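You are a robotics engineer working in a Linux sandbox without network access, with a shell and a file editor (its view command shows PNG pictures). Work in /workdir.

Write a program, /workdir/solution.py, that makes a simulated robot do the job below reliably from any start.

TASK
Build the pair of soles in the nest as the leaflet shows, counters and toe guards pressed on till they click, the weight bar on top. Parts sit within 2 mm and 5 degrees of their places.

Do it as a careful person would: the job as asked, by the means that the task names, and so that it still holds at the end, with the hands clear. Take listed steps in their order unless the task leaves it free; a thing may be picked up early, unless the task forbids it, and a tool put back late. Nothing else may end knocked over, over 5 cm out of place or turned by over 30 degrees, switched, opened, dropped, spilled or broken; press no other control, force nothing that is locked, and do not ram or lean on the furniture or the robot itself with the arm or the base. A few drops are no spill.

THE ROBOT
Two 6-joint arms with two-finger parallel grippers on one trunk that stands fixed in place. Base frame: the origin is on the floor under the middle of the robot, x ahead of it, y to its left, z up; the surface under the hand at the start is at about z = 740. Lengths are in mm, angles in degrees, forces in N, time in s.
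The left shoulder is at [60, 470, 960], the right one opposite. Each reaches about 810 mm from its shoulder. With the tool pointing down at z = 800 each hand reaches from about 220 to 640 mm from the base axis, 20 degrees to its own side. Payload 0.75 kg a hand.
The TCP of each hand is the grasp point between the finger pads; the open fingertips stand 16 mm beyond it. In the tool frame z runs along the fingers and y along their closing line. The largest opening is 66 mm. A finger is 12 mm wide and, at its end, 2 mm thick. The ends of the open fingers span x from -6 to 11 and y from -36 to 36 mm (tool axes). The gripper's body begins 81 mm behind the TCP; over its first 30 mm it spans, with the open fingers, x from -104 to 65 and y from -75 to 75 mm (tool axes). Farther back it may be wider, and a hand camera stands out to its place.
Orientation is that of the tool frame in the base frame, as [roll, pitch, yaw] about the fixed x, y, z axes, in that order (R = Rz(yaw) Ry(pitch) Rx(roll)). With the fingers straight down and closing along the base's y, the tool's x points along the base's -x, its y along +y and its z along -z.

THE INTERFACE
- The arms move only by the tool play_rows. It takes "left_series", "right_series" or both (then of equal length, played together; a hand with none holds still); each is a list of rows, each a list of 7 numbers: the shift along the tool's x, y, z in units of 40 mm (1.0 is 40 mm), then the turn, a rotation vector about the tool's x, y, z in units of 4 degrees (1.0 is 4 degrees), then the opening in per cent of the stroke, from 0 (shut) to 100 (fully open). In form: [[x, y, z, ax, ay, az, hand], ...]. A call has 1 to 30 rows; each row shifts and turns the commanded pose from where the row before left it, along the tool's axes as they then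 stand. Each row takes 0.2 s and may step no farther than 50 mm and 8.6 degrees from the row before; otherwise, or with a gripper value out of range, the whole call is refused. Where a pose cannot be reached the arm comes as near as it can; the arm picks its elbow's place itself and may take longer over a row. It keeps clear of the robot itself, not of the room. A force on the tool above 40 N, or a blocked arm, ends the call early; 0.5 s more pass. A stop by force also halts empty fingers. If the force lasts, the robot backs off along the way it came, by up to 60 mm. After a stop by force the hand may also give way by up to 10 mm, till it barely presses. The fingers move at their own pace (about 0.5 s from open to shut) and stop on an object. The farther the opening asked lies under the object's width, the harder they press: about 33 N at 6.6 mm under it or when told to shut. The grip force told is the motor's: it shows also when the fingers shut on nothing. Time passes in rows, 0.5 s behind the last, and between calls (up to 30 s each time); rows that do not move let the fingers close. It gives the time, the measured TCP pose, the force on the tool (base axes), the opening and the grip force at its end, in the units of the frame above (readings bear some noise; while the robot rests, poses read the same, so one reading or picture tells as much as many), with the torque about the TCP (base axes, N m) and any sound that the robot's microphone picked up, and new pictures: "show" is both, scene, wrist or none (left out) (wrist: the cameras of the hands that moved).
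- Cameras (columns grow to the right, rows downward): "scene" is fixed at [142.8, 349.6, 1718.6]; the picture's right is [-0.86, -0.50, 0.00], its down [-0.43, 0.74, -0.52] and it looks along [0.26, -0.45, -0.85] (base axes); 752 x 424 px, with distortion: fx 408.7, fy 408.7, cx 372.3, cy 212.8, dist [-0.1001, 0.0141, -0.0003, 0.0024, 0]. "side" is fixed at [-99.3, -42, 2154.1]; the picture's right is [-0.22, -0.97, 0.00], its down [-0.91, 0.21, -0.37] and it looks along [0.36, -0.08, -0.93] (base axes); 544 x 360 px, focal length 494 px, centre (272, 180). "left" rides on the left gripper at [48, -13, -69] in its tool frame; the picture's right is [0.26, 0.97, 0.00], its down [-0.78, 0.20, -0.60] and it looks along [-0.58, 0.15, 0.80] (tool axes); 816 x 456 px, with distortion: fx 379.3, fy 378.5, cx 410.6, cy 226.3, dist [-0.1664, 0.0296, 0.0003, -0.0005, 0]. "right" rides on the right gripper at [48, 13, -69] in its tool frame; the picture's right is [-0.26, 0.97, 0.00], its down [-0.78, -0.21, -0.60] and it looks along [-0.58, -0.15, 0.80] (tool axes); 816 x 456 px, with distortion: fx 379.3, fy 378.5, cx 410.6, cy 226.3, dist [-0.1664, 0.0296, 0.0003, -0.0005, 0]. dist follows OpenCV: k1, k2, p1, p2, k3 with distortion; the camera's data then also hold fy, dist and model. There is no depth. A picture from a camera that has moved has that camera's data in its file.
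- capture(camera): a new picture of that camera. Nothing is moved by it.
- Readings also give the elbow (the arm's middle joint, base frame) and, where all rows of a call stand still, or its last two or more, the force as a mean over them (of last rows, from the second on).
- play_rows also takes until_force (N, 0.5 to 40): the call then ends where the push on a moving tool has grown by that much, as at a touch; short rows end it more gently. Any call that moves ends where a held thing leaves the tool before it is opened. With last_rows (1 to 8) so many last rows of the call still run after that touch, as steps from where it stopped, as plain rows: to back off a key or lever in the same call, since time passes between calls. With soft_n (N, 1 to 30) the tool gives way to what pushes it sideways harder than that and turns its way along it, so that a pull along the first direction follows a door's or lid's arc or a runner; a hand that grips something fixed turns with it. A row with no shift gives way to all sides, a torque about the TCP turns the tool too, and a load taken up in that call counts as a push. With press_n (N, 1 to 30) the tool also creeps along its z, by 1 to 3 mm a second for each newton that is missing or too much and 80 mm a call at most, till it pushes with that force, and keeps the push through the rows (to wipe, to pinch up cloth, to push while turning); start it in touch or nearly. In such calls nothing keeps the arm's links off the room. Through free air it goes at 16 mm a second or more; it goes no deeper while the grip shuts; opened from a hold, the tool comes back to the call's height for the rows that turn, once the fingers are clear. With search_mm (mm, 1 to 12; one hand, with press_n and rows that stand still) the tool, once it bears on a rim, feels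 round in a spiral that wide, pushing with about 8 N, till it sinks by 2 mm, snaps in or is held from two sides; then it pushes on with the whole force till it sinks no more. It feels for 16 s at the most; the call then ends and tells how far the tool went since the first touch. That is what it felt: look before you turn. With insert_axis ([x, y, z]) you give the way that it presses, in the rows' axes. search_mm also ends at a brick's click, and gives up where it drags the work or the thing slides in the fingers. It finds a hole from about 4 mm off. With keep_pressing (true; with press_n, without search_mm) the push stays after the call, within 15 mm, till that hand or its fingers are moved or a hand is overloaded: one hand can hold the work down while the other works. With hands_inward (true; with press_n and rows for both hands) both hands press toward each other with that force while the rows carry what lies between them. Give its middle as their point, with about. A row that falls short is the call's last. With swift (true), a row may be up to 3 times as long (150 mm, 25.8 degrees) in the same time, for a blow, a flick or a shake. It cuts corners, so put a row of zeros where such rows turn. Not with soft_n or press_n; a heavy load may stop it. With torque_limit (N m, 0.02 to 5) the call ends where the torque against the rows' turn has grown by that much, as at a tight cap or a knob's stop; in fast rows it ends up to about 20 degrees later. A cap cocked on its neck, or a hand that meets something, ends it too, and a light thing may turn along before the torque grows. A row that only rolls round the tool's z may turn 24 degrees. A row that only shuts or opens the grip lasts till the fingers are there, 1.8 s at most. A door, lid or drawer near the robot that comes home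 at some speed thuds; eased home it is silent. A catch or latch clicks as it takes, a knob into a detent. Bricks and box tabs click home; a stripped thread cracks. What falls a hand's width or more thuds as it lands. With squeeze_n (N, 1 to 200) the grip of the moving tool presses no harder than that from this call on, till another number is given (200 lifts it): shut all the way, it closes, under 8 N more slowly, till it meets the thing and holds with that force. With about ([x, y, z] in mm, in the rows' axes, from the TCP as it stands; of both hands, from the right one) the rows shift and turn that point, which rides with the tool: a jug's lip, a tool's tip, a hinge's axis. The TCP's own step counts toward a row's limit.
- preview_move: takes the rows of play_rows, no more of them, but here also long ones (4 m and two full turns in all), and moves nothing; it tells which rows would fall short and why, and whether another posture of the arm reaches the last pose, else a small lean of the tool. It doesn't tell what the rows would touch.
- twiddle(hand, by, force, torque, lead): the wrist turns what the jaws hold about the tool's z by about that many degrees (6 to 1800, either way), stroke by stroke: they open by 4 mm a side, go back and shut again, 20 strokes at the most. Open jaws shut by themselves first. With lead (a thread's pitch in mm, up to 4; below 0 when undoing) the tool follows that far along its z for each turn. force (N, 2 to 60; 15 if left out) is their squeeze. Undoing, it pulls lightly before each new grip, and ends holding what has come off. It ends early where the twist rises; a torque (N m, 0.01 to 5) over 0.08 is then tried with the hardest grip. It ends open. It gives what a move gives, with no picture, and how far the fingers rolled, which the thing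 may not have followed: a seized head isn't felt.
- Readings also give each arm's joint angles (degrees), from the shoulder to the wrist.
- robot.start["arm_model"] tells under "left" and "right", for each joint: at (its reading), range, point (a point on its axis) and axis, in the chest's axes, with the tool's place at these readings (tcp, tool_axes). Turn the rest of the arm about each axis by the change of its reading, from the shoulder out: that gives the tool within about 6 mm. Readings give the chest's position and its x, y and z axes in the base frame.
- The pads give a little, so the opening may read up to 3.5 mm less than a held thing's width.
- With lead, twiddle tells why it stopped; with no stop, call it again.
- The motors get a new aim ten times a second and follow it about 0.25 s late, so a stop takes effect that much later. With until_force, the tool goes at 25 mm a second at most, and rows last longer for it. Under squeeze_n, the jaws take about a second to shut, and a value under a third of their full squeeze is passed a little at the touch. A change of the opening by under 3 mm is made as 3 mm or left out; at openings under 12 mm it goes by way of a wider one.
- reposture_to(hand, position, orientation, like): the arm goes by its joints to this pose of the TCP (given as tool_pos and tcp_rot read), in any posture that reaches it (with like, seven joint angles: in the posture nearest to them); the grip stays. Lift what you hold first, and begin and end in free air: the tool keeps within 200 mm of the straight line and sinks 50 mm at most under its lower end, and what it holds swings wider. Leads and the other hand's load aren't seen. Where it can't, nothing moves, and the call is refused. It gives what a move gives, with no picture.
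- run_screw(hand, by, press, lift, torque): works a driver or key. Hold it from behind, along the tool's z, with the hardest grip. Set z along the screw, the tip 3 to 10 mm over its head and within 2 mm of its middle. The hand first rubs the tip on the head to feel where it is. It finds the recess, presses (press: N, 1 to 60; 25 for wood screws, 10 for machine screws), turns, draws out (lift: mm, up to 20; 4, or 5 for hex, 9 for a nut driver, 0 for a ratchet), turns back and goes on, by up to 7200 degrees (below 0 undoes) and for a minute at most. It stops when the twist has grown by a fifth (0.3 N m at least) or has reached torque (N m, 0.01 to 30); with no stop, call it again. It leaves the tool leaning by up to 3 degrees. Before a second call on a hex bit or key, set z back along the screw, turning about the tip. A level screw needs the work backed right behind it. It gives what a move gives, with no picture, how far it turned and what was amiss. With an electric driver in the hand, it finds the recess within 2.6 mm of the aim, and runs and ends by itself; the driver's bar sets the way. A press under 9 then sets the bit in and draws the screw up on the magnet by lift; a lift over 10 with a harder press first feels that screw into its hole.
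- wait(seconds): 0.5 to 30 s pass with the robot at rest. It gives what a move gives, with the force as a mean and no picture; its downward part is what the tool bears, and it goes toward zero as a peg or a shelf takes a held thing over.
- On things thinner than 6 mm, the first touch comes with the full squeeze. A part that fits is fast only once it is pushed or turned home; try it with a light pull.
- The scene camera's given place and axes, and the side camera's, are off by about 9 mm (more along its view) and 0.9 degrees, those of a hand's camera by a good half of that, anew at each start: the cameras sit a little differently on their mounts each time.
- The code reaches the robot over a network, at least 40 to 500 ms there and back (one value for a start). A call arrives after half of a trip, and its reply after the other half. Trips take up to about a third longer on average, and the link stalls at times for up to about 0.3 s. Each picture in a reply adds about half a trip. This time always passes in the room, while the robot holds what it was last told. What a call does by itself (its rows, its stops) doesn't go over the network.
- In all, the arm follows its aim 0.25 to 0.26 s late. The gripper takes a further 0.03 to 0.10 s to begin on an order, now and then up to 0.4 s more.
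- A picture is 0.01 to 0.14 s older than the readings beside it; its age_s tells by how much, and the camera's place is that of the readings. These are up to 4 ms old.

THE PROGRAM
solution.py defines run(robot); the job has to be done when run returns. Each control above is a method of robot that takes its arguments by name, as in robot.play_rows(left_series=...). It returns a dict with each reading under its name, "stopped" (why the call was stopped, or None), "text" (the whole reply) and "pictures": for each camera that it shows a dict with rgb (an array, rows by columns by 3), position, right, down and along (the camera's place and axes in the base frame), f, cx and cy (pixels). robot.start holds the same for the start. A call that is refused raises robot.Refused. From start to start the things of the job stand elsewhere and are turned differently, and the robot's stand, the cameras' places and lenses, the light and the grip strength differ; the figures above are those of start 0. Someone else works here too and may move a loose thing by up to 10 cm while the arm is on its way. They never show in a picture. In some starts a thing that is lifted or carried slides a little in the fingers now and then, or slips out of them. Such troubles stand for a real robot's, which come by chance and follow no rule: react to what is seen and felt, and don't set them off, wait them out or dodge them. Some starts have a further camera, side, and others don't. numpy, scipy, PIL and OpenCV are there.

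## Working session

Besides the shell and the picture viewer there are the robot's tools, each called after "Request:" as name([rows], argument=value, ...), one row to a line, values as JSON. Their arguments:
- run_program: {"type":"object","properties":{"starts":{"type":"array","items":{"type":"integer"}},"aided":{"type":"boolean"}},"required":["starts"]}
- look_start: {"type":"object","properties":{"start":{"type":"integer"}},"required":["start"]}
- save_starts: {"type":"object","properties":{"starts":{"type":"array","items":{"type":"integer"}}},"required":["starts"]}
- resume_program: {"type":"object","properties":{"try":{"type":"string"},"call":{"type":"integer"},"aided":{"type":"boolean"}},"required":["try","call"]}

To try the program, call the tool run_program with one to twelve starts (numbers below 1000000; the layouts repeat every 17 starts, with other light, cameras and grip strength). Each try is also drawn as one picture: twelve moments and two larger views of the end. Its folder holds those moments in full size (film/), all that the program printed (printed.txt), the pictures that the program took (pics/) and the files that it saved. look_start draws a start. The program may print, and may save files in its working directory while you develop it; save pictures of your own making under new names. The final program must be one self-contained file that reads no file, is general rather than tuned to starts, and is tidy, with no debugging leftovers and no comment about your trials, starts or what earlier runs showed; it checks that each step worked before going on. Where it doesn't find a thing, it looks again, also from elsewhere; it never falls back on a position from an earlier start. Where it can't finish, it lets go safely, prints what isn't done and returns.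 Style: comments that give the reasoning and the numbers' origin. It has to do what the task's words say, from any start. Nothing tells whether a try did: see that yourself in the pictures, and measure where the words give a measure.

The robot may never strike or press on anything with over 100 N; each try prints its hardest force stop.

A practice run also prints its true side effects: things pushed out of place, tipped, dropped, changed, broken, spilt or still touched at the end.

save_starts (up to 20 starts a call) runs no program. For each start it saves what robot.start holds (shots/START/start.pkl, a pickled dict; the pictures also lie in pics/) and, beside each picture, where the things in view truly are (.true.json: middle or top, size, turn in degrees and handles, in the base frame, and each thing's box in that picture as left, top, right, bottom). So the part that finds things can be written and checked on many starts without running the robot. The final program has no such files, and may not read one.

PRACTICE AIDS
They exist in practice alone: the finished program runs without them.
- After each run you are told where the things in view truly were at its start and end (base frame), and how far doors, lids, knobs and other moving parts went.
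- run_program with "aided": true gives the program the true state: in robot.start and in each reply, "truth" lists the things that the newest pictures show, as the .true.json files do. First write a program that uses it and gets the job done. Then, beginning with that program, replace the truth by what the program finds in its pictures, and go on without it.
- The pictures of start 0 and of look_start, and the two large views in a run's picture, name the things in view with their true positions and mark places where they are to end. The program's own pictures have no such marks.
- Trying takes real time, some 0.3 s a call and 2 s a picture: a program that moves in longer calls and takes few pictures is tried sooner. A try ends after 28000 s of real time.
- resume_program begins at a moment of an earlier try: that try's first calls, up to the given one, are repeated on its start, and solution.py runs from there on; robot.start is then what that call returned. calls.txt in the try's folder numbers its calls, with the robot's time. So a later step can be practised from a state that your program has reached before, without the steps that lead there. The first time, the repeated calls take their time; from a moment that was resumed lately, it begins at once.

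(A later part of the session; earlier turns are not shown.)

```bash
cd /workdir; cat > base.py <<'E'
import numpy as np, cv2, pickle, time
from scipy.spatial.transform import Rotation as Rot
np.set_printoptions(precision=1,suppress=True,linewidth=200)
def rpy(a): return Rot.from_euler('xyz',a,degrees=True).as_matrix()
def down(yaw=0,tilt=0):
    # tilt>0: fingers lean forward (away from the camera side)
    return rpy([0,0,yaw])@rpy([0,-tilt,0])@np.diag([-1.,1,-1])
class Arm:
    def __init__(s,robot,side,log):
        s.r=robot;s.side=side;s.log=log
        s.read(robot.start); s.p=s.mp.copy(); s.R=s.mR.copy(); s.grip=100
    def read(s,d):
        s.d=d; s.mp=np.array(d[s.side+'_tool_pos'],float); s.mR=rpy(d[s.side+'_tcp_rot'])
        s.F=np.array(d[s.side+'_force']); s.w=d[s.side+'_width']
    def rows(s,p,R,step=30,rstep=7,grip=None,n=None):
        if grip is not None: s.grip=grip
        rv=Rot.from_matrix(s.R.T@R).as_rotvec(degrees=True)
        if n is None: n=max(1,int(np.ceil(max(np.linalg.norm(p-s.p)/step,np.linalg.norm(rv)/rstep))))
        dp=(p-s.p)/n; out=[]; Rc=s.R.copy()
        for i in range(n):
            out.append([*map(float,Rc.T@dp/40),*map(float,rv/n/4),float(s.grip)])
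            Rc=Rc@Rot.from_rotvec(rv/n,degrees=True).as_matrix()
        s.p=np.array(p,float);s.R=R
        return out
    def play(s,rows,tag='',**kw):
        for i in range(0,len(rows),30):
            d=s.r.play_rows(**{s.side+'_series':rows[i:i+30]},**kw); s.read(d)
        e=Rot.from_matrix(s.mR@s.R.T).as_rotvec(degrees=True)
        print(tag,s.side,'t',d['time_s'],'cmd',s.p,'err',s.mp-s.p,e,'F',s.F,'w',s.w,d['stopped'])
        s.log.append(dict(tag=tag,side=s.side,p=s.p.copy(),R=s.R.copy(),d=d))
        return d
    def go(s,p,R=None,tag='',step=30,grip=None,still=0,**kw):
        rows=s.rows(np.array(p,float),s.R if R is None else R,step=step,grip=grip)
        rows+=[[0,0,0,0,0,0,s.grip]]*still
        return s.play(rows,tag,**kw)
E
cat > solution.py <<'E'
import sys,os
def run(robot):
    print(os.getcwd(),os.listdir('.'),[m for m in dir(robot) if m[0]!='_'])
    print(os.path.exists('/workdir/base.py'))
    exec(open('/workdir/base.py').read(),globals())
    log=[]
    L=Arm(robot,'left',log);R=Arm(robot,'right',log)
    L.go([350,200,1000],down())
    d=R.go([470,-300,1000],down(0,25),show='wrist',tag='leaf1');print(d['text'])
    R.go([520,-120,1000],down(0,25),show='wrist',tag='leaf2')
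    R.go([540,-120,960],down(0,25),show='wrist',tag='leaf3')
    R.go([540,-210,960],down(0,25),show='wrist',tag='leaf4')
    R.go([540,-300,960],down(0,25),show='wrist',tag='leaf5')
    R.go([500,-260,880],down(0,25),show='wrist',tag='leaf6')
    R.go([280,-200,950],down(0,-10),show='wrist',tag='nest')
    R.go([300,-200,850],down(0,0),show='wrist',tag='nest')
    R.go([280,-480,900],down(0,-10),show='wrist',tag='soles')
    for i in range(5): R.go(R.p+[1,0,0],tag='small')
    for i in range(5): R.go(R.p+[0,1,0],tag='small')
    for i in range(5): R.go(R.p+[0,0,-1],tag='small')
    for i in range(5): R.go(R.p+[0,0,1],tag='small')
    for i in range(3): R.go(R.p+[0,0,0],tag='zero')
    d=robot.capture(camera='right');print(d.keys(),d['text'])
    pickle.dump(log,open('log.pkl','wb'))
E
```

```text
(no output)
```

Request:
run_program(starts=[0], aided=true)

```text
start 0: the program ran to its end; ended at 36 s after 34 calls; force stops 0; side effects: none; picture: runs/002_start0/film.png
truly, at the start (base frame, mm): left outsole middle [332.0, 20.0, 745.0], turned -86.0 degrees; left midsole middle [360.0, 123.0, 747.0], turned -88.0 degrees; heel cushion middle [560.0, 45.0, 744.0], turned -98.0 degrees; ball pad middle [313.0, 287.0, 744.0], turned -50.0 degrees; side pad middle [523.0, 235.0, 744.0], turned -115.0 degrees; shank middle [449.0, -81.0, 754.0], turned -1.0 degrees; left insole middle [343.0, 213.0, 752.0], turned -90.0 degrees; right outsole middle [354.0, -416.0, 745.0], turned -93.0 degrees; right midsole middle [322.0, -526.0, 747.0], turned -87.0 degrees; heel cushion middle [527.0, -377.0, 744.0], turned -45.0 degrees; ball pad middle [467.0, -517.0, 744.0], turned -107.0 degrees; side pad middle [568.0, -501.0, 744.0], turned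 -72.0 degrees; shank middle [465.0, -517.0, 750.0], turned 91.0 degrees; right insole middle [343.0, -623.0, 752.0], turned -90.0 degrees; weight bar middle [520.0, -205.0, 746.0], turned -90.0 degrees; left heel counter middle [639.0, 33.0, 757.0], turned 40.0 degrees
truly, at the end (base frame, mm): left outsole middle [332.0, 20.0, 745.0], turned -86.0 degrees; left midsole middle [360.0, 123.0, 747.0], turned -88.0 degrees; heel cushion middle [560.0, 45.0, 744.0], turned -98.0 degrees; ball pad middle [313.0, 287.0, 744.0], turned -50.0 degrees; side pad middle [523.0, 235.0, 744.0], turned -115.0 degrees; shank middle [449.0, -81.0, 754.0], turned -1.0 degrees; left insole middle [343.0, 213.0, 752.0], turned -90.0 degrees; right outsole middle [354.0, -416.0, 745.0], turned -93.0 degrees; right midsole middle [322.0, -526.0, 747.0], turned -87.0 degrees; heel cushion middle [527.0, -377.0, 744.0], turned -45.0 degrees; ball pad middle [467.0, -517.0, 744.0], turned -107.0 degrees; side pad middle [568.0, -501.0, 744.0], turned -72.0 degrees; shank middle [465.0, -517.0, 750.0], turned 91.0 degrees; right insole middle [343.0, -623.0, 752.0], turned -90.0 degrees; weight bar middle [520.0, -205.0, 746.0], turned -90.0 degrees; left heel counter middle [639.0, 33.0, 757.0], turned 40.0 degrees
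l right t 18.8 cmd [ 282. -480.  900.] err [-2.8  1.1 -4.2] [ 0.3  0.7 -0.4] F [-1.4  1.9 -6.4] w 66.0 None
small right t 19.6 cmd [ 283. -480.  900.] err [-3.   0.9 -3.5] [ 0.3  0.6 -0.4] F [-3.1  2.1 -6.1] w 66.0 None
small right t 20.4 cmd [ 284. -480.  900.] err [-3.   1.1 -3. ] [ 0.3  0.4 -0.4] F [-3.5  0.4 -5.3] w 66.0 None
small right t 21.2 cmd [ 285. -480.  900.] err [-2.9  0.9 -2.5] [ 0.3  0.2 -0.4] F [-4.8  0.8 -4.1] w 66.0 None
small right t 22.0 cmd [ 285. -479.  900.] err [-2.3  0.2 -1.9] [ 0.3  0.1 -0.3] F [-4.7 -0.6 -3.8] w 66.0 None
small right t 22.8 cmd [ 285. -478.  900.] err [-2.1  0.  -1.7] [ 0.3  0.1 -0.2] F [-4.3 -0.4 -3.3] w 66.0 None
small right t 23.6 cmd [ 285. -477.  900.] err [-1.7  0.3 -1.9] [ 0.2  0.1 -0. ] F [-5.1 -1.  -3.8] w 66.0 None
small right t 24.4 cmd [ 285. -476.  900.] err [-1.5 -0.3 -1.7] [ 0.2  0.  -0. ] F [-2.2 -1.  -3.5] w 66.0 None
small right t 25.2 cmd [ 285. -475.  900.] err [-1.4 -0.8 -1.1] [ 0.2  0.  -0. ] F [-3.  -0.8 -3.8] w 66.0 None
small right t 26.0 cmd [ 285. -475.  899.] err [-1.2 -0.4  0. ] [ 0.2  0.  -0. ] F [-2.8 -1.6 -2.6] w 66.0 None
small right t 26.8 cmd [ 285. -475.  898.] err [-1.1 -0.4  0.8] [ 0.2  0.  -0. ] F [-1.6 -0.8  0.4] w 66.0 None
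small right t 27.6 cmd [ 285. -475.  897.] err [ 0.2 -0.2  1.5] [ 0.2 -0.4 -0. ] F [-1.5 -1.9  2.1] w 66.0 None
small right t 28.4 cmd [ 285. -475.  896.] err [ 0.3 -0.1  2.5] [ 0.2 -0.4 -0. ] F [-2.  -0.8  1.7] w 66.0 None
small right t 29.1 cmd [ 285. -475.  895.] err [1.3 0.4 3.2] [ 0.1 -0.6  0.1] F [-3.7  0.   2.5] w 66.0 None
small right t 29.9 cmd [ 285. -475.  896.] err [1.  0.5 1.7] [ 0.1 -0.4  0.1] F [-6.1  0.6 -1.9] w 66.0 None
small right t 30.8 cmd [ 285. -475.  897.] err [0.4 0.8 0.8] [ 0.2 -0.2  0.1] F [-4.6  1.1 -2.7] w 66.0 None
small right t 31.6 cmd [ 285. -475.  898.] err [ 0.3  0.8 -0.1] [ 0.2 -0.2  0.1] F [-3.5 -0.8 -1.7] w 66.0 None
small right t 32.4 cmd [ 285. -475.  899.] err [-0.4  0.7 -1. ] [0.2 0.1 0.1] F [-4.1 -0.3 -2.1] w 66.0 None
small right t 33.2 cmd [ 285. -475.  900.] err [-1.4  0.8 -1.5] [0.2 0.3 0.1] F [-5.8  0.4 -4.2] w 66.0 None
zero right t 34.0 cmd [ 285. -475.  900.] err [-1.2  0.8 -1.4] [0.2 0.3 0.1] F [-4.8 -0.3 -2.5] w 66.0 None
zero right t 34.8 cmd [ 285. -475.  900.] err [-1.   0.8 -1.2] [0.2 0.3 0.1] F [-4.5 -0.1 -2.4] w 66.0 None
zero right t 35.6 cmd [ 285. -475.  900.] err [-0.5  0.8 -1. ] [0.2 0.2 0.1] F [-3.   0.  -3.3] w 66.0 None
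dict_keys(['stopped', 'text', 'taken', 'truth', 'pictures']) taken
```

```bash
cd /workdir; ls runs/002_start0 runs/002_start0/pics; head -c 5000 runs/002_start0/printed.txt; head -5 runs/002_start0/calls.txt | cut -c1-300
```

```text
runs/002_start0:
calls.txt
film
film.png
log.pkl
pics
printed.txt
solution.py

runs/002_start0/pics:
000_left.json
000_left.png
000_right.json
000_right.png
000_scene.json
000_scene.png
000_side.json
000_side.png
002_right.json
002_right.png
003_right.json
003_right.png
005_right.json
005_right.png
006_right.json
006_right.png
007_right.json
007_right.png
008_right.json
008_right.png
010_right.json
010_right.png
011_right.json
011_right.png
012_right.json
012_right.png
040_right.json
040_right.png
/workdir/runs/002_start0 ['.link', 'solution.py', 'printed.txt', 'pics'] ['Refused', 'start']
True
 left t 2.0 cmd [ 350.  200. 1000.] err [ 0.6 -1.5 -5.7] [ 0.6  0.6 -0.3] F [ 8.7 -9.5  2.8] w 66.0 None
leaf1 right t 3.8 cmd [ 470. -300. 1000.] err [-3.8 -2.9  0.4] [-0.2  0.6 -0.2] F [-8.6 -5.3 -1. ] w 66.0 None
time_s: 3.8
left_tool_pos: [350.0, 199.4, 994.0]
left_tcp_rot: [179.4, -0.6, 179.7]
left_force: [9.9, -8.3, 2.4]
left_wrist_torque: [0.27, 0.16, 0.01]
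left_width: 66.0
left_grasp_force: 0.0
left_joint angles: [43.0, 8.8, 0.0, 91.5, 0.0, 80.6, 42.7]
left_elbow: [137.1, 398.9, 1247.0]
right_tool_pos: [466.2, -302.9, 1000.4]
right_tcp_rot: [-179.8, 24.4, 179.9]
right_force: [-8.6, -5.3, -1.0]
right_wrist_torque: [-0.05, 0.26, -0.08]
right_width: 66.0
right_grasp_force: 0.0
right_joint angles: [27.4, 2.8, 0.0, 101.6, -13.7, 54.6, 33.3]
right_elbow: [126.1, -436.1, 1257.0]
right joints allow a turn about the tool's z of: [140.0, -210.0]
chest position: [0.1, 0.1, 960.0]
chest axes: [[1.0, 0.0, 0.0], [0.0, 1.0, 0.0], [0.0, 0.0, 1.0]]
leaf2 right t 5.8 cmd [ 520. -120. 1000.] err [-1.8 -3.4 -0.1] [-0.4  0.1  0.1] F [-12.5 -12.   -4.7] w 66.0 None
leaf3 right t 6.9 cmd [ 540. -120.  960.] err [-3.  -0.8  0.6] [-0.5  0.3  0.1] F [-11.2 -10.1  -2.5] w 66.0 None
leaf4 right t 8.1 cmd [ 540. -210.  960.] err [  1.5   1.5 -16.5] [-1.4  1.5 -0.1] F [15.   9.4 -0.3] w 66.0 None
leaf5 right t 9.4 cmd [ 540. -300.  960.] err [  1.4   0.6 -14.2] [-0.9  1.6 -0. ] F [12.6  6.2 -0.4] w 66.0 None
leaf6 right t 10.8 cmd [ 500. -260.  880.] err [ 3.7 -0.8  6. ] [ 0.1 -0.4 -0.2] F [1.1 0.3 4.5] w 66.0 None
nest right t 13.1 cmd [ 280. -200.  950.] err [ 4.2  0.  -8.4] [-1.2  0.1  0.1] F [ 5.9  6.3 -2.3] w 66.0 None
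nest right t 14.5 cmd [ 300. -200.  850.] err [3.8 0.1 5.8] [ 0.3 -0.5 -0.1] F [1.4 1.3 4.3] w 66.0 None
soles right t 17.1 cmd [ 280. -480.  900.] err [-1.5  2.5 -5. ] [ 0.3  0.7 -0.2] F [ 2.7  1.  -5.6] w 66.0 None
small right t 18.0 cmd [ 281. -480.  900.] err [-2.5  1.1 -4.7] [ 0.3  0.8 -0.3] F [-0.8  0.9 -7.3] w 66.0 None
small right t 18.8 cmd [ 282. -480.  900.] err [-2.8  1.1 -4.2] [ 0.3  0.7 -0.4] F [-1.4  1.9 -6.4] w 66.0 None
small right t 19.6 cmd [ 283. -480.  900.] err [-3.   0.9 -3.5] [ 0.3  0.6 -0.4] F [-3.1  2.1 -6.1] w 66.0 None
small right t 20.4 cmd [ 284. -480.  900.] err [-3.   1.1 -3. ] [ 0.3  0.4 -0.4] F [-3.5  0.4 -5.3] w 66.0 None
small right t 21.2 cmd [ 285. -480.  900.] err [-2.9  0.9 -2.5] [ 0.3  0.2 -0.4] F [-4.8  0.8 -4.1] w 66.0 None
small right t 22.0 cmd [ 285. -479.  900.] err [-2.3  0.2 -1.9] [ 0.3  0.1 -0.3] F [-4.7 -0.6 -3.8] w 66.0 None
small right t 22.8 cmd [ 285. -478.  900.] err [-2.1  0.  -1.7] [ 0.3  0.1 -0.2] F [-4.3 -0.4 -3.3] w 66.0 None
small right t 23.6 cmd [ 285. -477.  900.] err [-1.7  0.3 -1.9] [ 0.2  0.1 -0. ] F [-5.1 -1.  -3.8] w 66.0 None
small right t 24.4 cmd [ 285. -476.  900.] err [-1.5 -0.3 -1.7] [ 0.2  0.  -0. ] F [-2.2 -1.  -3.5] w 66.0 None
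small right t 25.2 cmd [ 285. -475.  900.] err [-1.4 -0.8 -1.1] [ 0.2  0.  -0. ] F [-3.  -0.8 -3.8] w 66.0 None
small right t 26.0 cmd [ 285. -475.  899.] err [-1.2 -0.4  0. ] [ 0.2  0.  -0. ] F [-2.8 -1.6 -2.6] w 66.0 None
small right t 26.8 cmd [ 285. -475.  898.] err [-1.1 -0.4  0.8] [ 0.2  0.  -0. ] F [-1.6 -0.8  0.4] w 66.0 None
small right t 27.6 cmd [ 285. -475.  897.] err [ 0.2 -0.2  1.5] [ 0.2 -0.4 -0. ] F [-1.5 -1.9  2.1] w 66.0 None
small right t 28.4 cmd [ 285. -475.  896.] err [ 0.3 -0.1  2.5] [ 0.2 -0.4 -0. ] F [-2.  -0.8  1.7] w 66.0 None
small right t 29.1 cmd [ 285. -475.  895.] err [1.3 0.4 3.2] [ 0.1 -0.6  0.1] F [-3.7  0.   2.5] w 66.0 None
small right t 29.9 cmd [ 285. -475.  896.] err [1.  0.5 1.7] [ 0.1 -0.4  0.1] F [-6.1  0.6 -1.9] w 66.0 None
small right t 30.8 cmd [ 285. -475.  897.] err [0.4 0.8 0.8] [ 0.2 -0.2  0.1] F [-4.6  1.1 -2.7] w 66.0 None
small right t 31.6 cmd [ 285. -475.  898.] err [ 0.3  0.8 -0.1] [ 0.2 -0.2  0.1] F [-3.5 -0.8 -1.7] w 66.0 None
small right t 32.4 cmd [ 285. -475.  899.] err [-0.4  0.7 -1. ] [0.2 0.1 0.1] F [-4.1 -0.3 -2.1] w 66.0 None
small right t 33.2 cmd [ 285. -475.  900.] err [-1.4  0.8 -1.5] [0.2 0.3 0.1] F [-5.8  0.4 -4.2] w 66.0 None
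zero right t 34.0 cmd [ 285. -475.  900.] err [-1.2  0.8 -1.4] [0.2 0.3 0.1] F [-4.8 -0.3 -2.5] w 66.0 None
zero right t 34.8 cmd [ 285. -475.  900.] err [-1.   0.8 -1.2] [0.2 0.3 0.1] F [-4.5 -0.1 -2.4] w 66.0 None
zero right t 35.6 cmd [ 285. -475.  900.] err [-0.5  0.8 -1. ] [0.2 0.2 0.1] F [-3.   0.  -3.3] w 66.0 None
dict_keys(['stopped', 'text', 'taken', 'truth', 'pictures']) taken
1 2.0 s play_rows
2 3.8 s play_rows
3 5.8 s play_rows
4 6.9 s play_rows
5 8.1 s play_rows
```

```bash
cd /workdir; cat > tmp/m.py <<'E'
import sys,cv2,numpy as np
# usage: m.py out cols scale rot files...
out,cols,sc,rot=sys.argv[1],int(sys.argv[2]),float(sys.argv[3]),int(sys.argv[4])
ims=[cv2.imread(f) for f in sys.argv[5:]]
h,w=ims[0].shape[:2]
R=[]
for f,i in zip(sys.argv[5:],ims):
    if rot: i=i[::-1,::-1]
    i=cv2.resize(i,(int(w*sc),int(h*sc)),interpolation=cv2.INTER_CUBIC if sc>1 else cv2.INTER_AREA)
    cv2.putText(i,f.split('/')[-1][:-4],(5,15),0,0.5,(0,255,255),1)
    R.append(i)
while len(R)%cols: R.append(R[0]*0)
cv2.imwrite(out,np.vstack([np.hstack(R[i:i+cols]) for i in range(0,len(R),cols)]))
E
cd runs/002_start0/pics; python3 /workdir/tmp/m.py /workdir/tmp/a.png 2 1 1 002_right.png 005_right.png 006_right.png 007_right.png; python3 /workdir/tmp/m.py /workdir/tmp/b.png 2 1 0 008_right.png 010_right.png 011_right.png 012_right.png
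```

```text
(no output)
```

View /workdir/tmp/a.png

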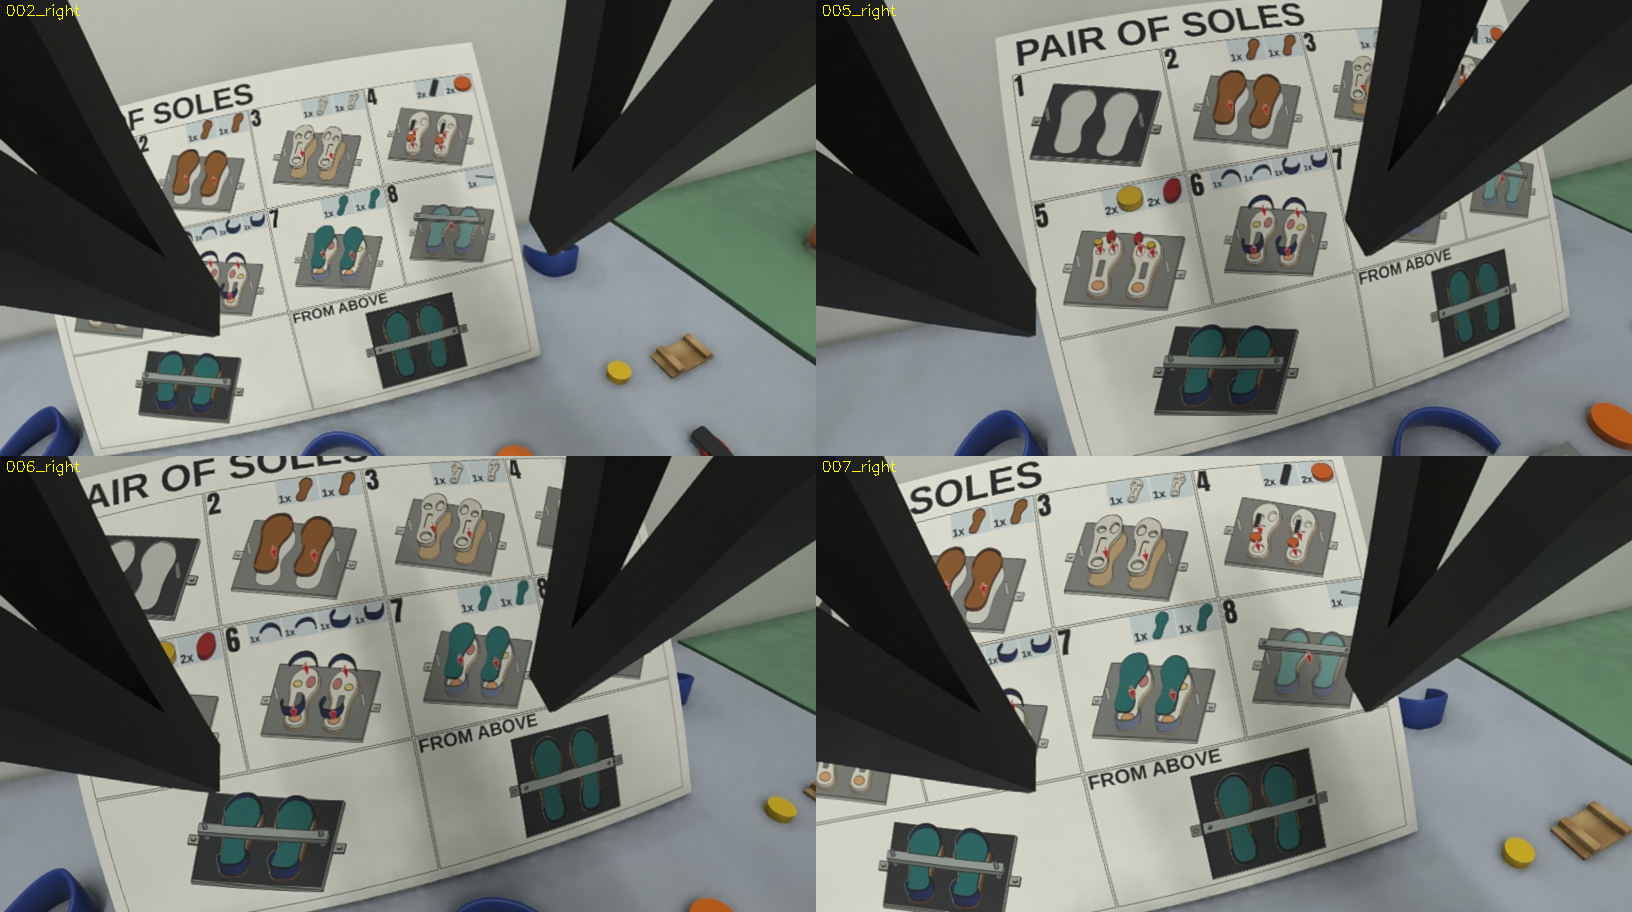

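View /workdir/tmp/b.png

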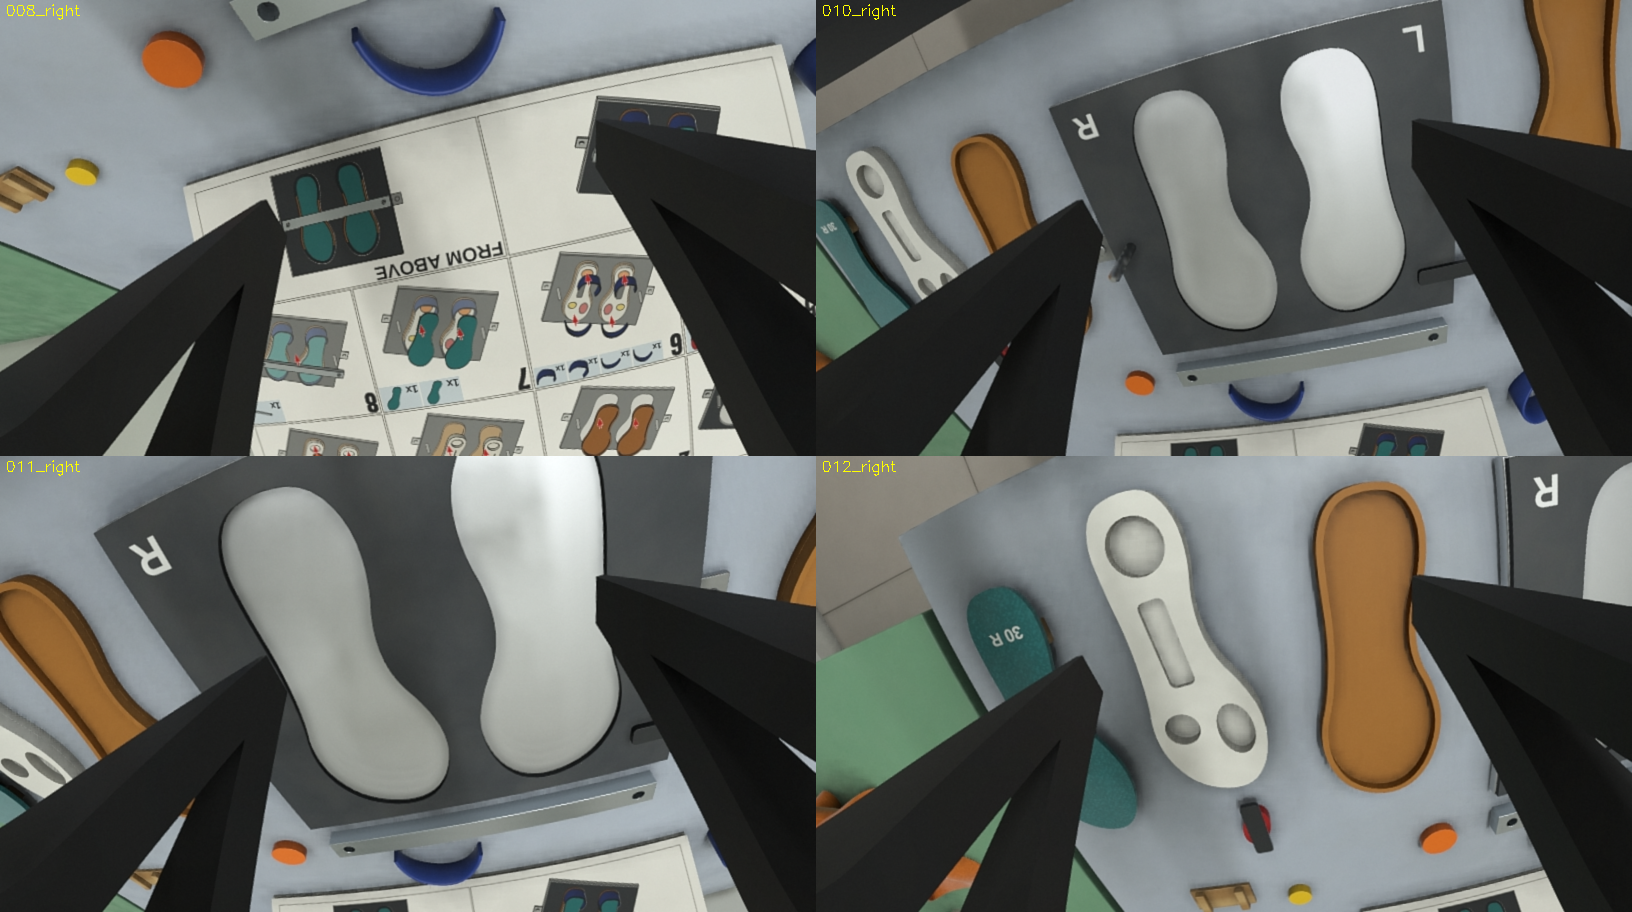

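```bash
cd /workdir; python3 -c "
import cv2,numpy as np
a=cv2.imread('runs/002_start0/pics/006_right.png')[::-1,::-1]
b=cv2.imread('runs/002_start0/pics/007_right.png')[::-1,::-1]
def c(i,x,y,w=180,h=125): return cv2.resize(i[y:y+h,x:x+w],None,fx=4,fy=4,interpolation=cv2.INTER_CUBIC)
cv2.imwrite('tmp/a.png',np.vstack([np.hstack([c(a,225,165),c(a,180,325)]),np.hstack([c(b,355,292,h=135),c(b,255,165,h=135)])]))
"
```

```text
(no output)
```

View /workdir/tmp/a.png

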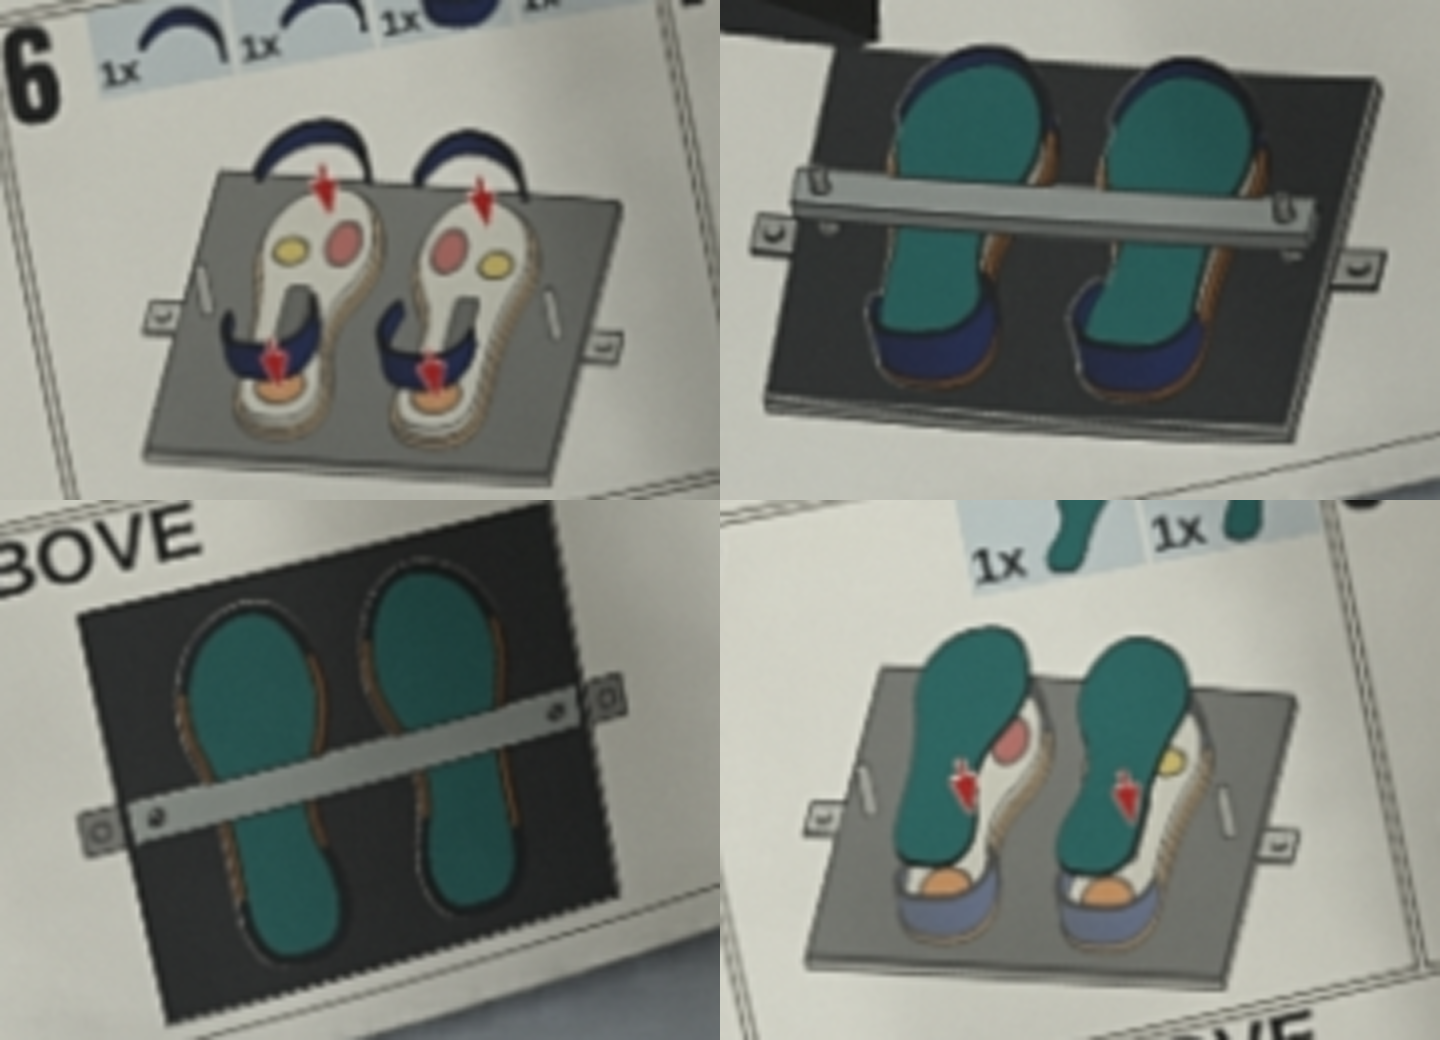

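```bash
cd /workdir; cat >> base.py <<'E'
class Kin:
    IDX=[0,1,3,4,5,6]
    def __init__(s,start,side):
        m=start['arm_model'][side]
        s.q0=np.radians(np.array(m['at'])[s.IDX]); s.pt=np.array(m['point'])[s.IDX]+[0,0,960]
        s.ax=np.array(m['axis'])[s.IDX]; s.ax/=np.linalg.norm(s.ax,axis=1)[:,None]
        s.tcp=np.array(m['tcp'])+[0,0,960]; s.R0=Rot.from_matrix(np.array(m['tool_axes']).T).as_matrix()
        s.lim=np.radians(np.array(m['range'])[s.IDX])
    def fk(s,q):
        R=np.eye(3);t=np.zeros(3);A=[];P=[]
        for a,p,d in zip(s.ax,s.pt,q-s.q0):
            A.append(R@a);P.append(R@p+t)
            r=cv2.Rodrigues(a*d)[0]; t=t+R@(p-r@p); R=R@r
        p=R@s.tcp+t;A=np.array(A);P=np.array(P)
        return p,R@s.R0,np.vstack([np.cross(A,p-P).T,A.T])
    def ik(s,p,R,q):
        q=q.copy()
        for i in range(30):
            a,b,J=s.fk(q); e=np.r_[p-a,cv2.Rodrigues(R@b.T)[0].ravel()]
            dq=np.linalg.solve(J,e); q+=dq*min(1,0.4/max(1e-9,abs(dq).max()))
            if abs(dq).max()<1e-6: break
        return q
E
python3 -c "
exec(open('base.py').read())
np.set_printoptions(precision=2,suppress=True,linewidth=200)
st=pickle.load(open('shots/0/start.pkl','rb'));log=pickle.load(open('runs/002_start0/log.pkl','rb'))
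K=Kin(st,'right')
for l in log[1:16]:
    d=l['d'];q=np.radians(np.array(d['right_joint angles'])[K.IDX]);p,R,J=K.fk(q)
    qm=K.ik(np.array(d['right_tool_pos']),rpy(d['right_tcp_rot']),q);qc=K.ik(l['p'],l['R'],q)
    W=np.r_[d['right_force'],np.array(d['right_wrist_torque'])*1000]
    print(l['tag'],p-d['right_tool_pos'],'q',np.degrees(qm).round(0),'e',np.degrees(qc-qm),'tau',J.T@W/1000)
ims=[cv2.imread(f'shots/{i}/pics/000_right.png')[90:260,230:680] for i in range(12)]
cv2.imwrite('tmp/a.png',np.vstack([np.hstack(ims[i:i+3]) for i in (0,3,6,9)]))
print(log[1]['d']['truth'] if 0 else log[1]['d'].keys())
for i in range(17):
    s=pickle.load(open(f'shots/{i}/start.pkl','rb'));p=s['pictures']['right'];R=rpy(s['right_tcp_rot'])
    if i<4: print(R.T@(p['position']-s['right_tool_pos']),R.T@p['along']*100,p['f'],p['fy'],p['cx'],p['cy'],p['dist']*100)
"
```

```text
leaf1 [-0.06 -0.01 -0.28] q [ 27.   3. 102. -14.  55.  33.] e [ 0.15  0.54 -0.43 -0.24 -0.71  0.21] tau [-0.8   0.29  3.2   0.11  2.22  0.05]
leaf2 [-0.28  0.02 -0.5 ] q [ 43.  32.  58. -18.  72.  45.] e [ 0.09  0.72 -1.22  0.15  0.24  0.16] tau [-1.09  1.84  4.69  0.31  3.39  0.01]
leaf3 [0.05 0.3  0.15] q [ 42.  37.  57. -18.  68.  45.] e [-0.21  0.3  -0.33  0.16 -0.55  0.11] tau [-1.03  1.68  4.19  0.27  3.26  0.08]
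leaf4 [0.16 0.34 0.2 ] q [ 33.  27.  77. -16.  58.  40.] e [-0.19 -2.39  1.08  0.35 -0.77 -0.2 ] tau [ 0.5   0.11 -4.17 -0.3  -3.05  0.01]
leaf5 [-0.14 -0.38 -0.36] q [ 23.  19.  90. -13.  51.  29.] e [-0.09 -2.04  0.7   0.21 -0.52 -0.06] tau [ 0.81  0.3  -3.47 -0.08 -2.3  -0.04]
leaf6 [-0.48 -0.19 -0.64] q [ 30.  20. 101. -20.  38.  44.] e [ 0.27  0.27  0.78 -0.17 -0.61  0.42] tau [-0.21 -2.03 -1.6  -0.18 -0.19  0.04]
nest [ 0.09 -0.33 -0.07] q [ 47.   8. 104.   7.  76.  44.] e [ 0.07 -1.65  0.46  0.77  0.27 -0.07] tau [-0.17  0.37 -2.35 -0.06 -2.04 -0.03]
nest [ 0.1  -0.1  -0.29] q [ 48.  13. 115.  -0.  52.  48.] e [ 0.34  0.59  0.5   0.22 -0.54  0.11] tau [-0.08 -1.56 -1.56  0.06 -0.19  0.02]
soles [ 0.44 -0.1   0.14] q [ -2.  -9. 135.  -0.  65.  -2.] e [-0.32 -0.85 -0.38 -0.38  0.52 -0.26] tau [ 0.17  0.75 -0.13  0.3  -1.04  0.06]
small [ 0.04 -0.15 -0.09] q [ -2.  -9. 134.  -0.  65.  -2.] e [ 0.02 -0.71 -0.47 -0.33  0.37 -0.05] tau [ 0.09  1.34  1.51  0.25 -0.42  0.09]
small [-0.36 -0.16 -0.17] q [ -2.  -9. 134.  -0.  65.  -2.] e [ 0.03 -0.52 -0.54 -0.35  0.35 -0.12] tau [ 0.34  1.17  1.54  0.42 -0.28  0.05]
small [ 0.13 -0.02 -0.14] q [ -2.  -9. 134.  -0.  65.  -2.] e [ 0.08 -0.32 -0.57 -0.35  0.28 -0.07] tau [0.38 1.38 2.28 0.43 0.23 0.04]
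small [-0.22 -0.24 -0.28] q [ -2.  -9. 134.  -0.  65.  -2.] e [ 0.04 -0.11 -0.64 -0.36  0.34 -0.11] tau [0.02 1.08 2.09 0.1  0.19 0.03]
small [-0.04 -0.09 -0.04] q [ -2.  -9. 134.  -0.  65.  -2.] e [ 0.09  0.07 -0.68 -0.36  0.4  -0.06] tau [0.12 0.98 2.41 0.15 0.57 0.  ]
small [ 0.02 -0.03 -0.28] q [ -2.  -9. 134.  -0.  65.  -2.] e [ 0.23  0.1  -0.57 -0.32  0.35  0.16] tau [-0.17  0.96  2.34 -0.12  0.61 -0.01]
dict_keys(['stopped', 'text', 'time_s', 'left_tool_pos', 'left_tcp_rot', 'left_force', 'left_wrist_torque', 'left_width', 'left_grasp_force', 'left_joint angles', 'left_elbow', 'right_tool_pos', 'right_tcp_rot', 'right_force', 'right_wrist_torque', 'right_width', 'right_grasp_force', 'right_joint angles', 'right_elbow', "right joints allow a turn about the tool's z of", 'chest position', 'chest axes', 'truth', 'pictures'])
[ 48.56  13.34 -69.01] [-57.67 -15.36  80.24] 379.3 378.5 410.6 226.3 [-16.64   2.96   0.03  -0.05   0.  ]
[ 47.6   13.84 -69.05] [-57.68 -15.2   80.26] 379.3 378.5 410.6 226.3 [-16.64   2.96   0.03  -0.05   0.  ]
[ 47.06  13.5  -68.87] [-57.73 -15.33  80.19] 379.3 378.5 410.6 226.3 [-16.64   2.96   0.03  -0.05   0.  ]
[ 47.3  13.3 -69.1] [-57.74 -15.1   80.25] 379.3 378.5 410.6 226.3 [-16.64   2.96   0.03  -0.05   0.  ]
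```

View /workdir/tmp/a.png

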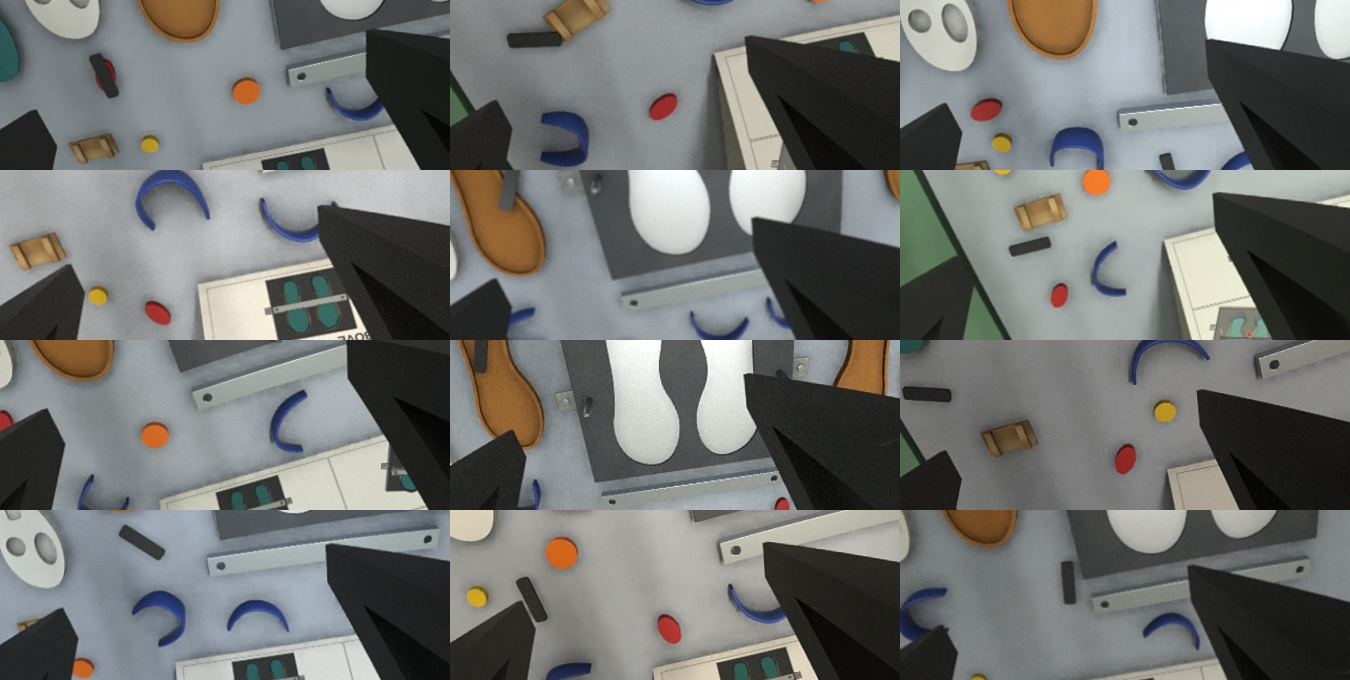

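```bash
cd /workdir; cat > solution.py <<'E'
import sys,os,time
def run(robot):
    exec(open('/workdir/base.py').read(),globals())
    t0=time.time();print('real',t0)
    log=[]
    L=Arm(robot,'left',log);R=Arm(robot,'right',log)
    L.go([350,300,1000],down())
    R.go([380,-200,900],down())
    def wait(s,tag):
        d=robot.wait(seconds=s);R.read(d);log.append(dict(tag=tag,side='right',p=R.p.copy(),R=R.R.copy(),d=d))
    for dp in ([120,0,0],[-120,0,0],[0,100,0],[0,-100,0],[0,0,-60],[0,0,60]):
        R.go(R.p+dp,tag='big')
        for i in range(5): wait(0.5,'w')
        wait(3,'w3');wait(5,'w5')
    for dp in ([3,0,0],[-3,0,0],[0,3,0],[0,-3,0],[0,0,-3],[0,0,3]):
        for k in range(3):
            R.go(R.p+dp,tag='small')
        R.go(R.p,tag='still',still=10)
    for dp in ([120,0,0],[-120,0,0],[0,100,0],[0,-100,0],[0,0,-60],[0,0,60]):
        R.go(R.p+dp,tag='slow',step=6)
        R.go(R.p,tag='still',still=10)
    print(robot.preview_move(right_series=[[0,0,0,0,0,0,100]]))
    print(robot.preview_move(right_series=[[-20,0,0,0,0,0,100]]))
    pickle.dump(log,open('log.pkl','wb'))
    print('real',time.time()-t0)
E
```

```text
(no output)
```

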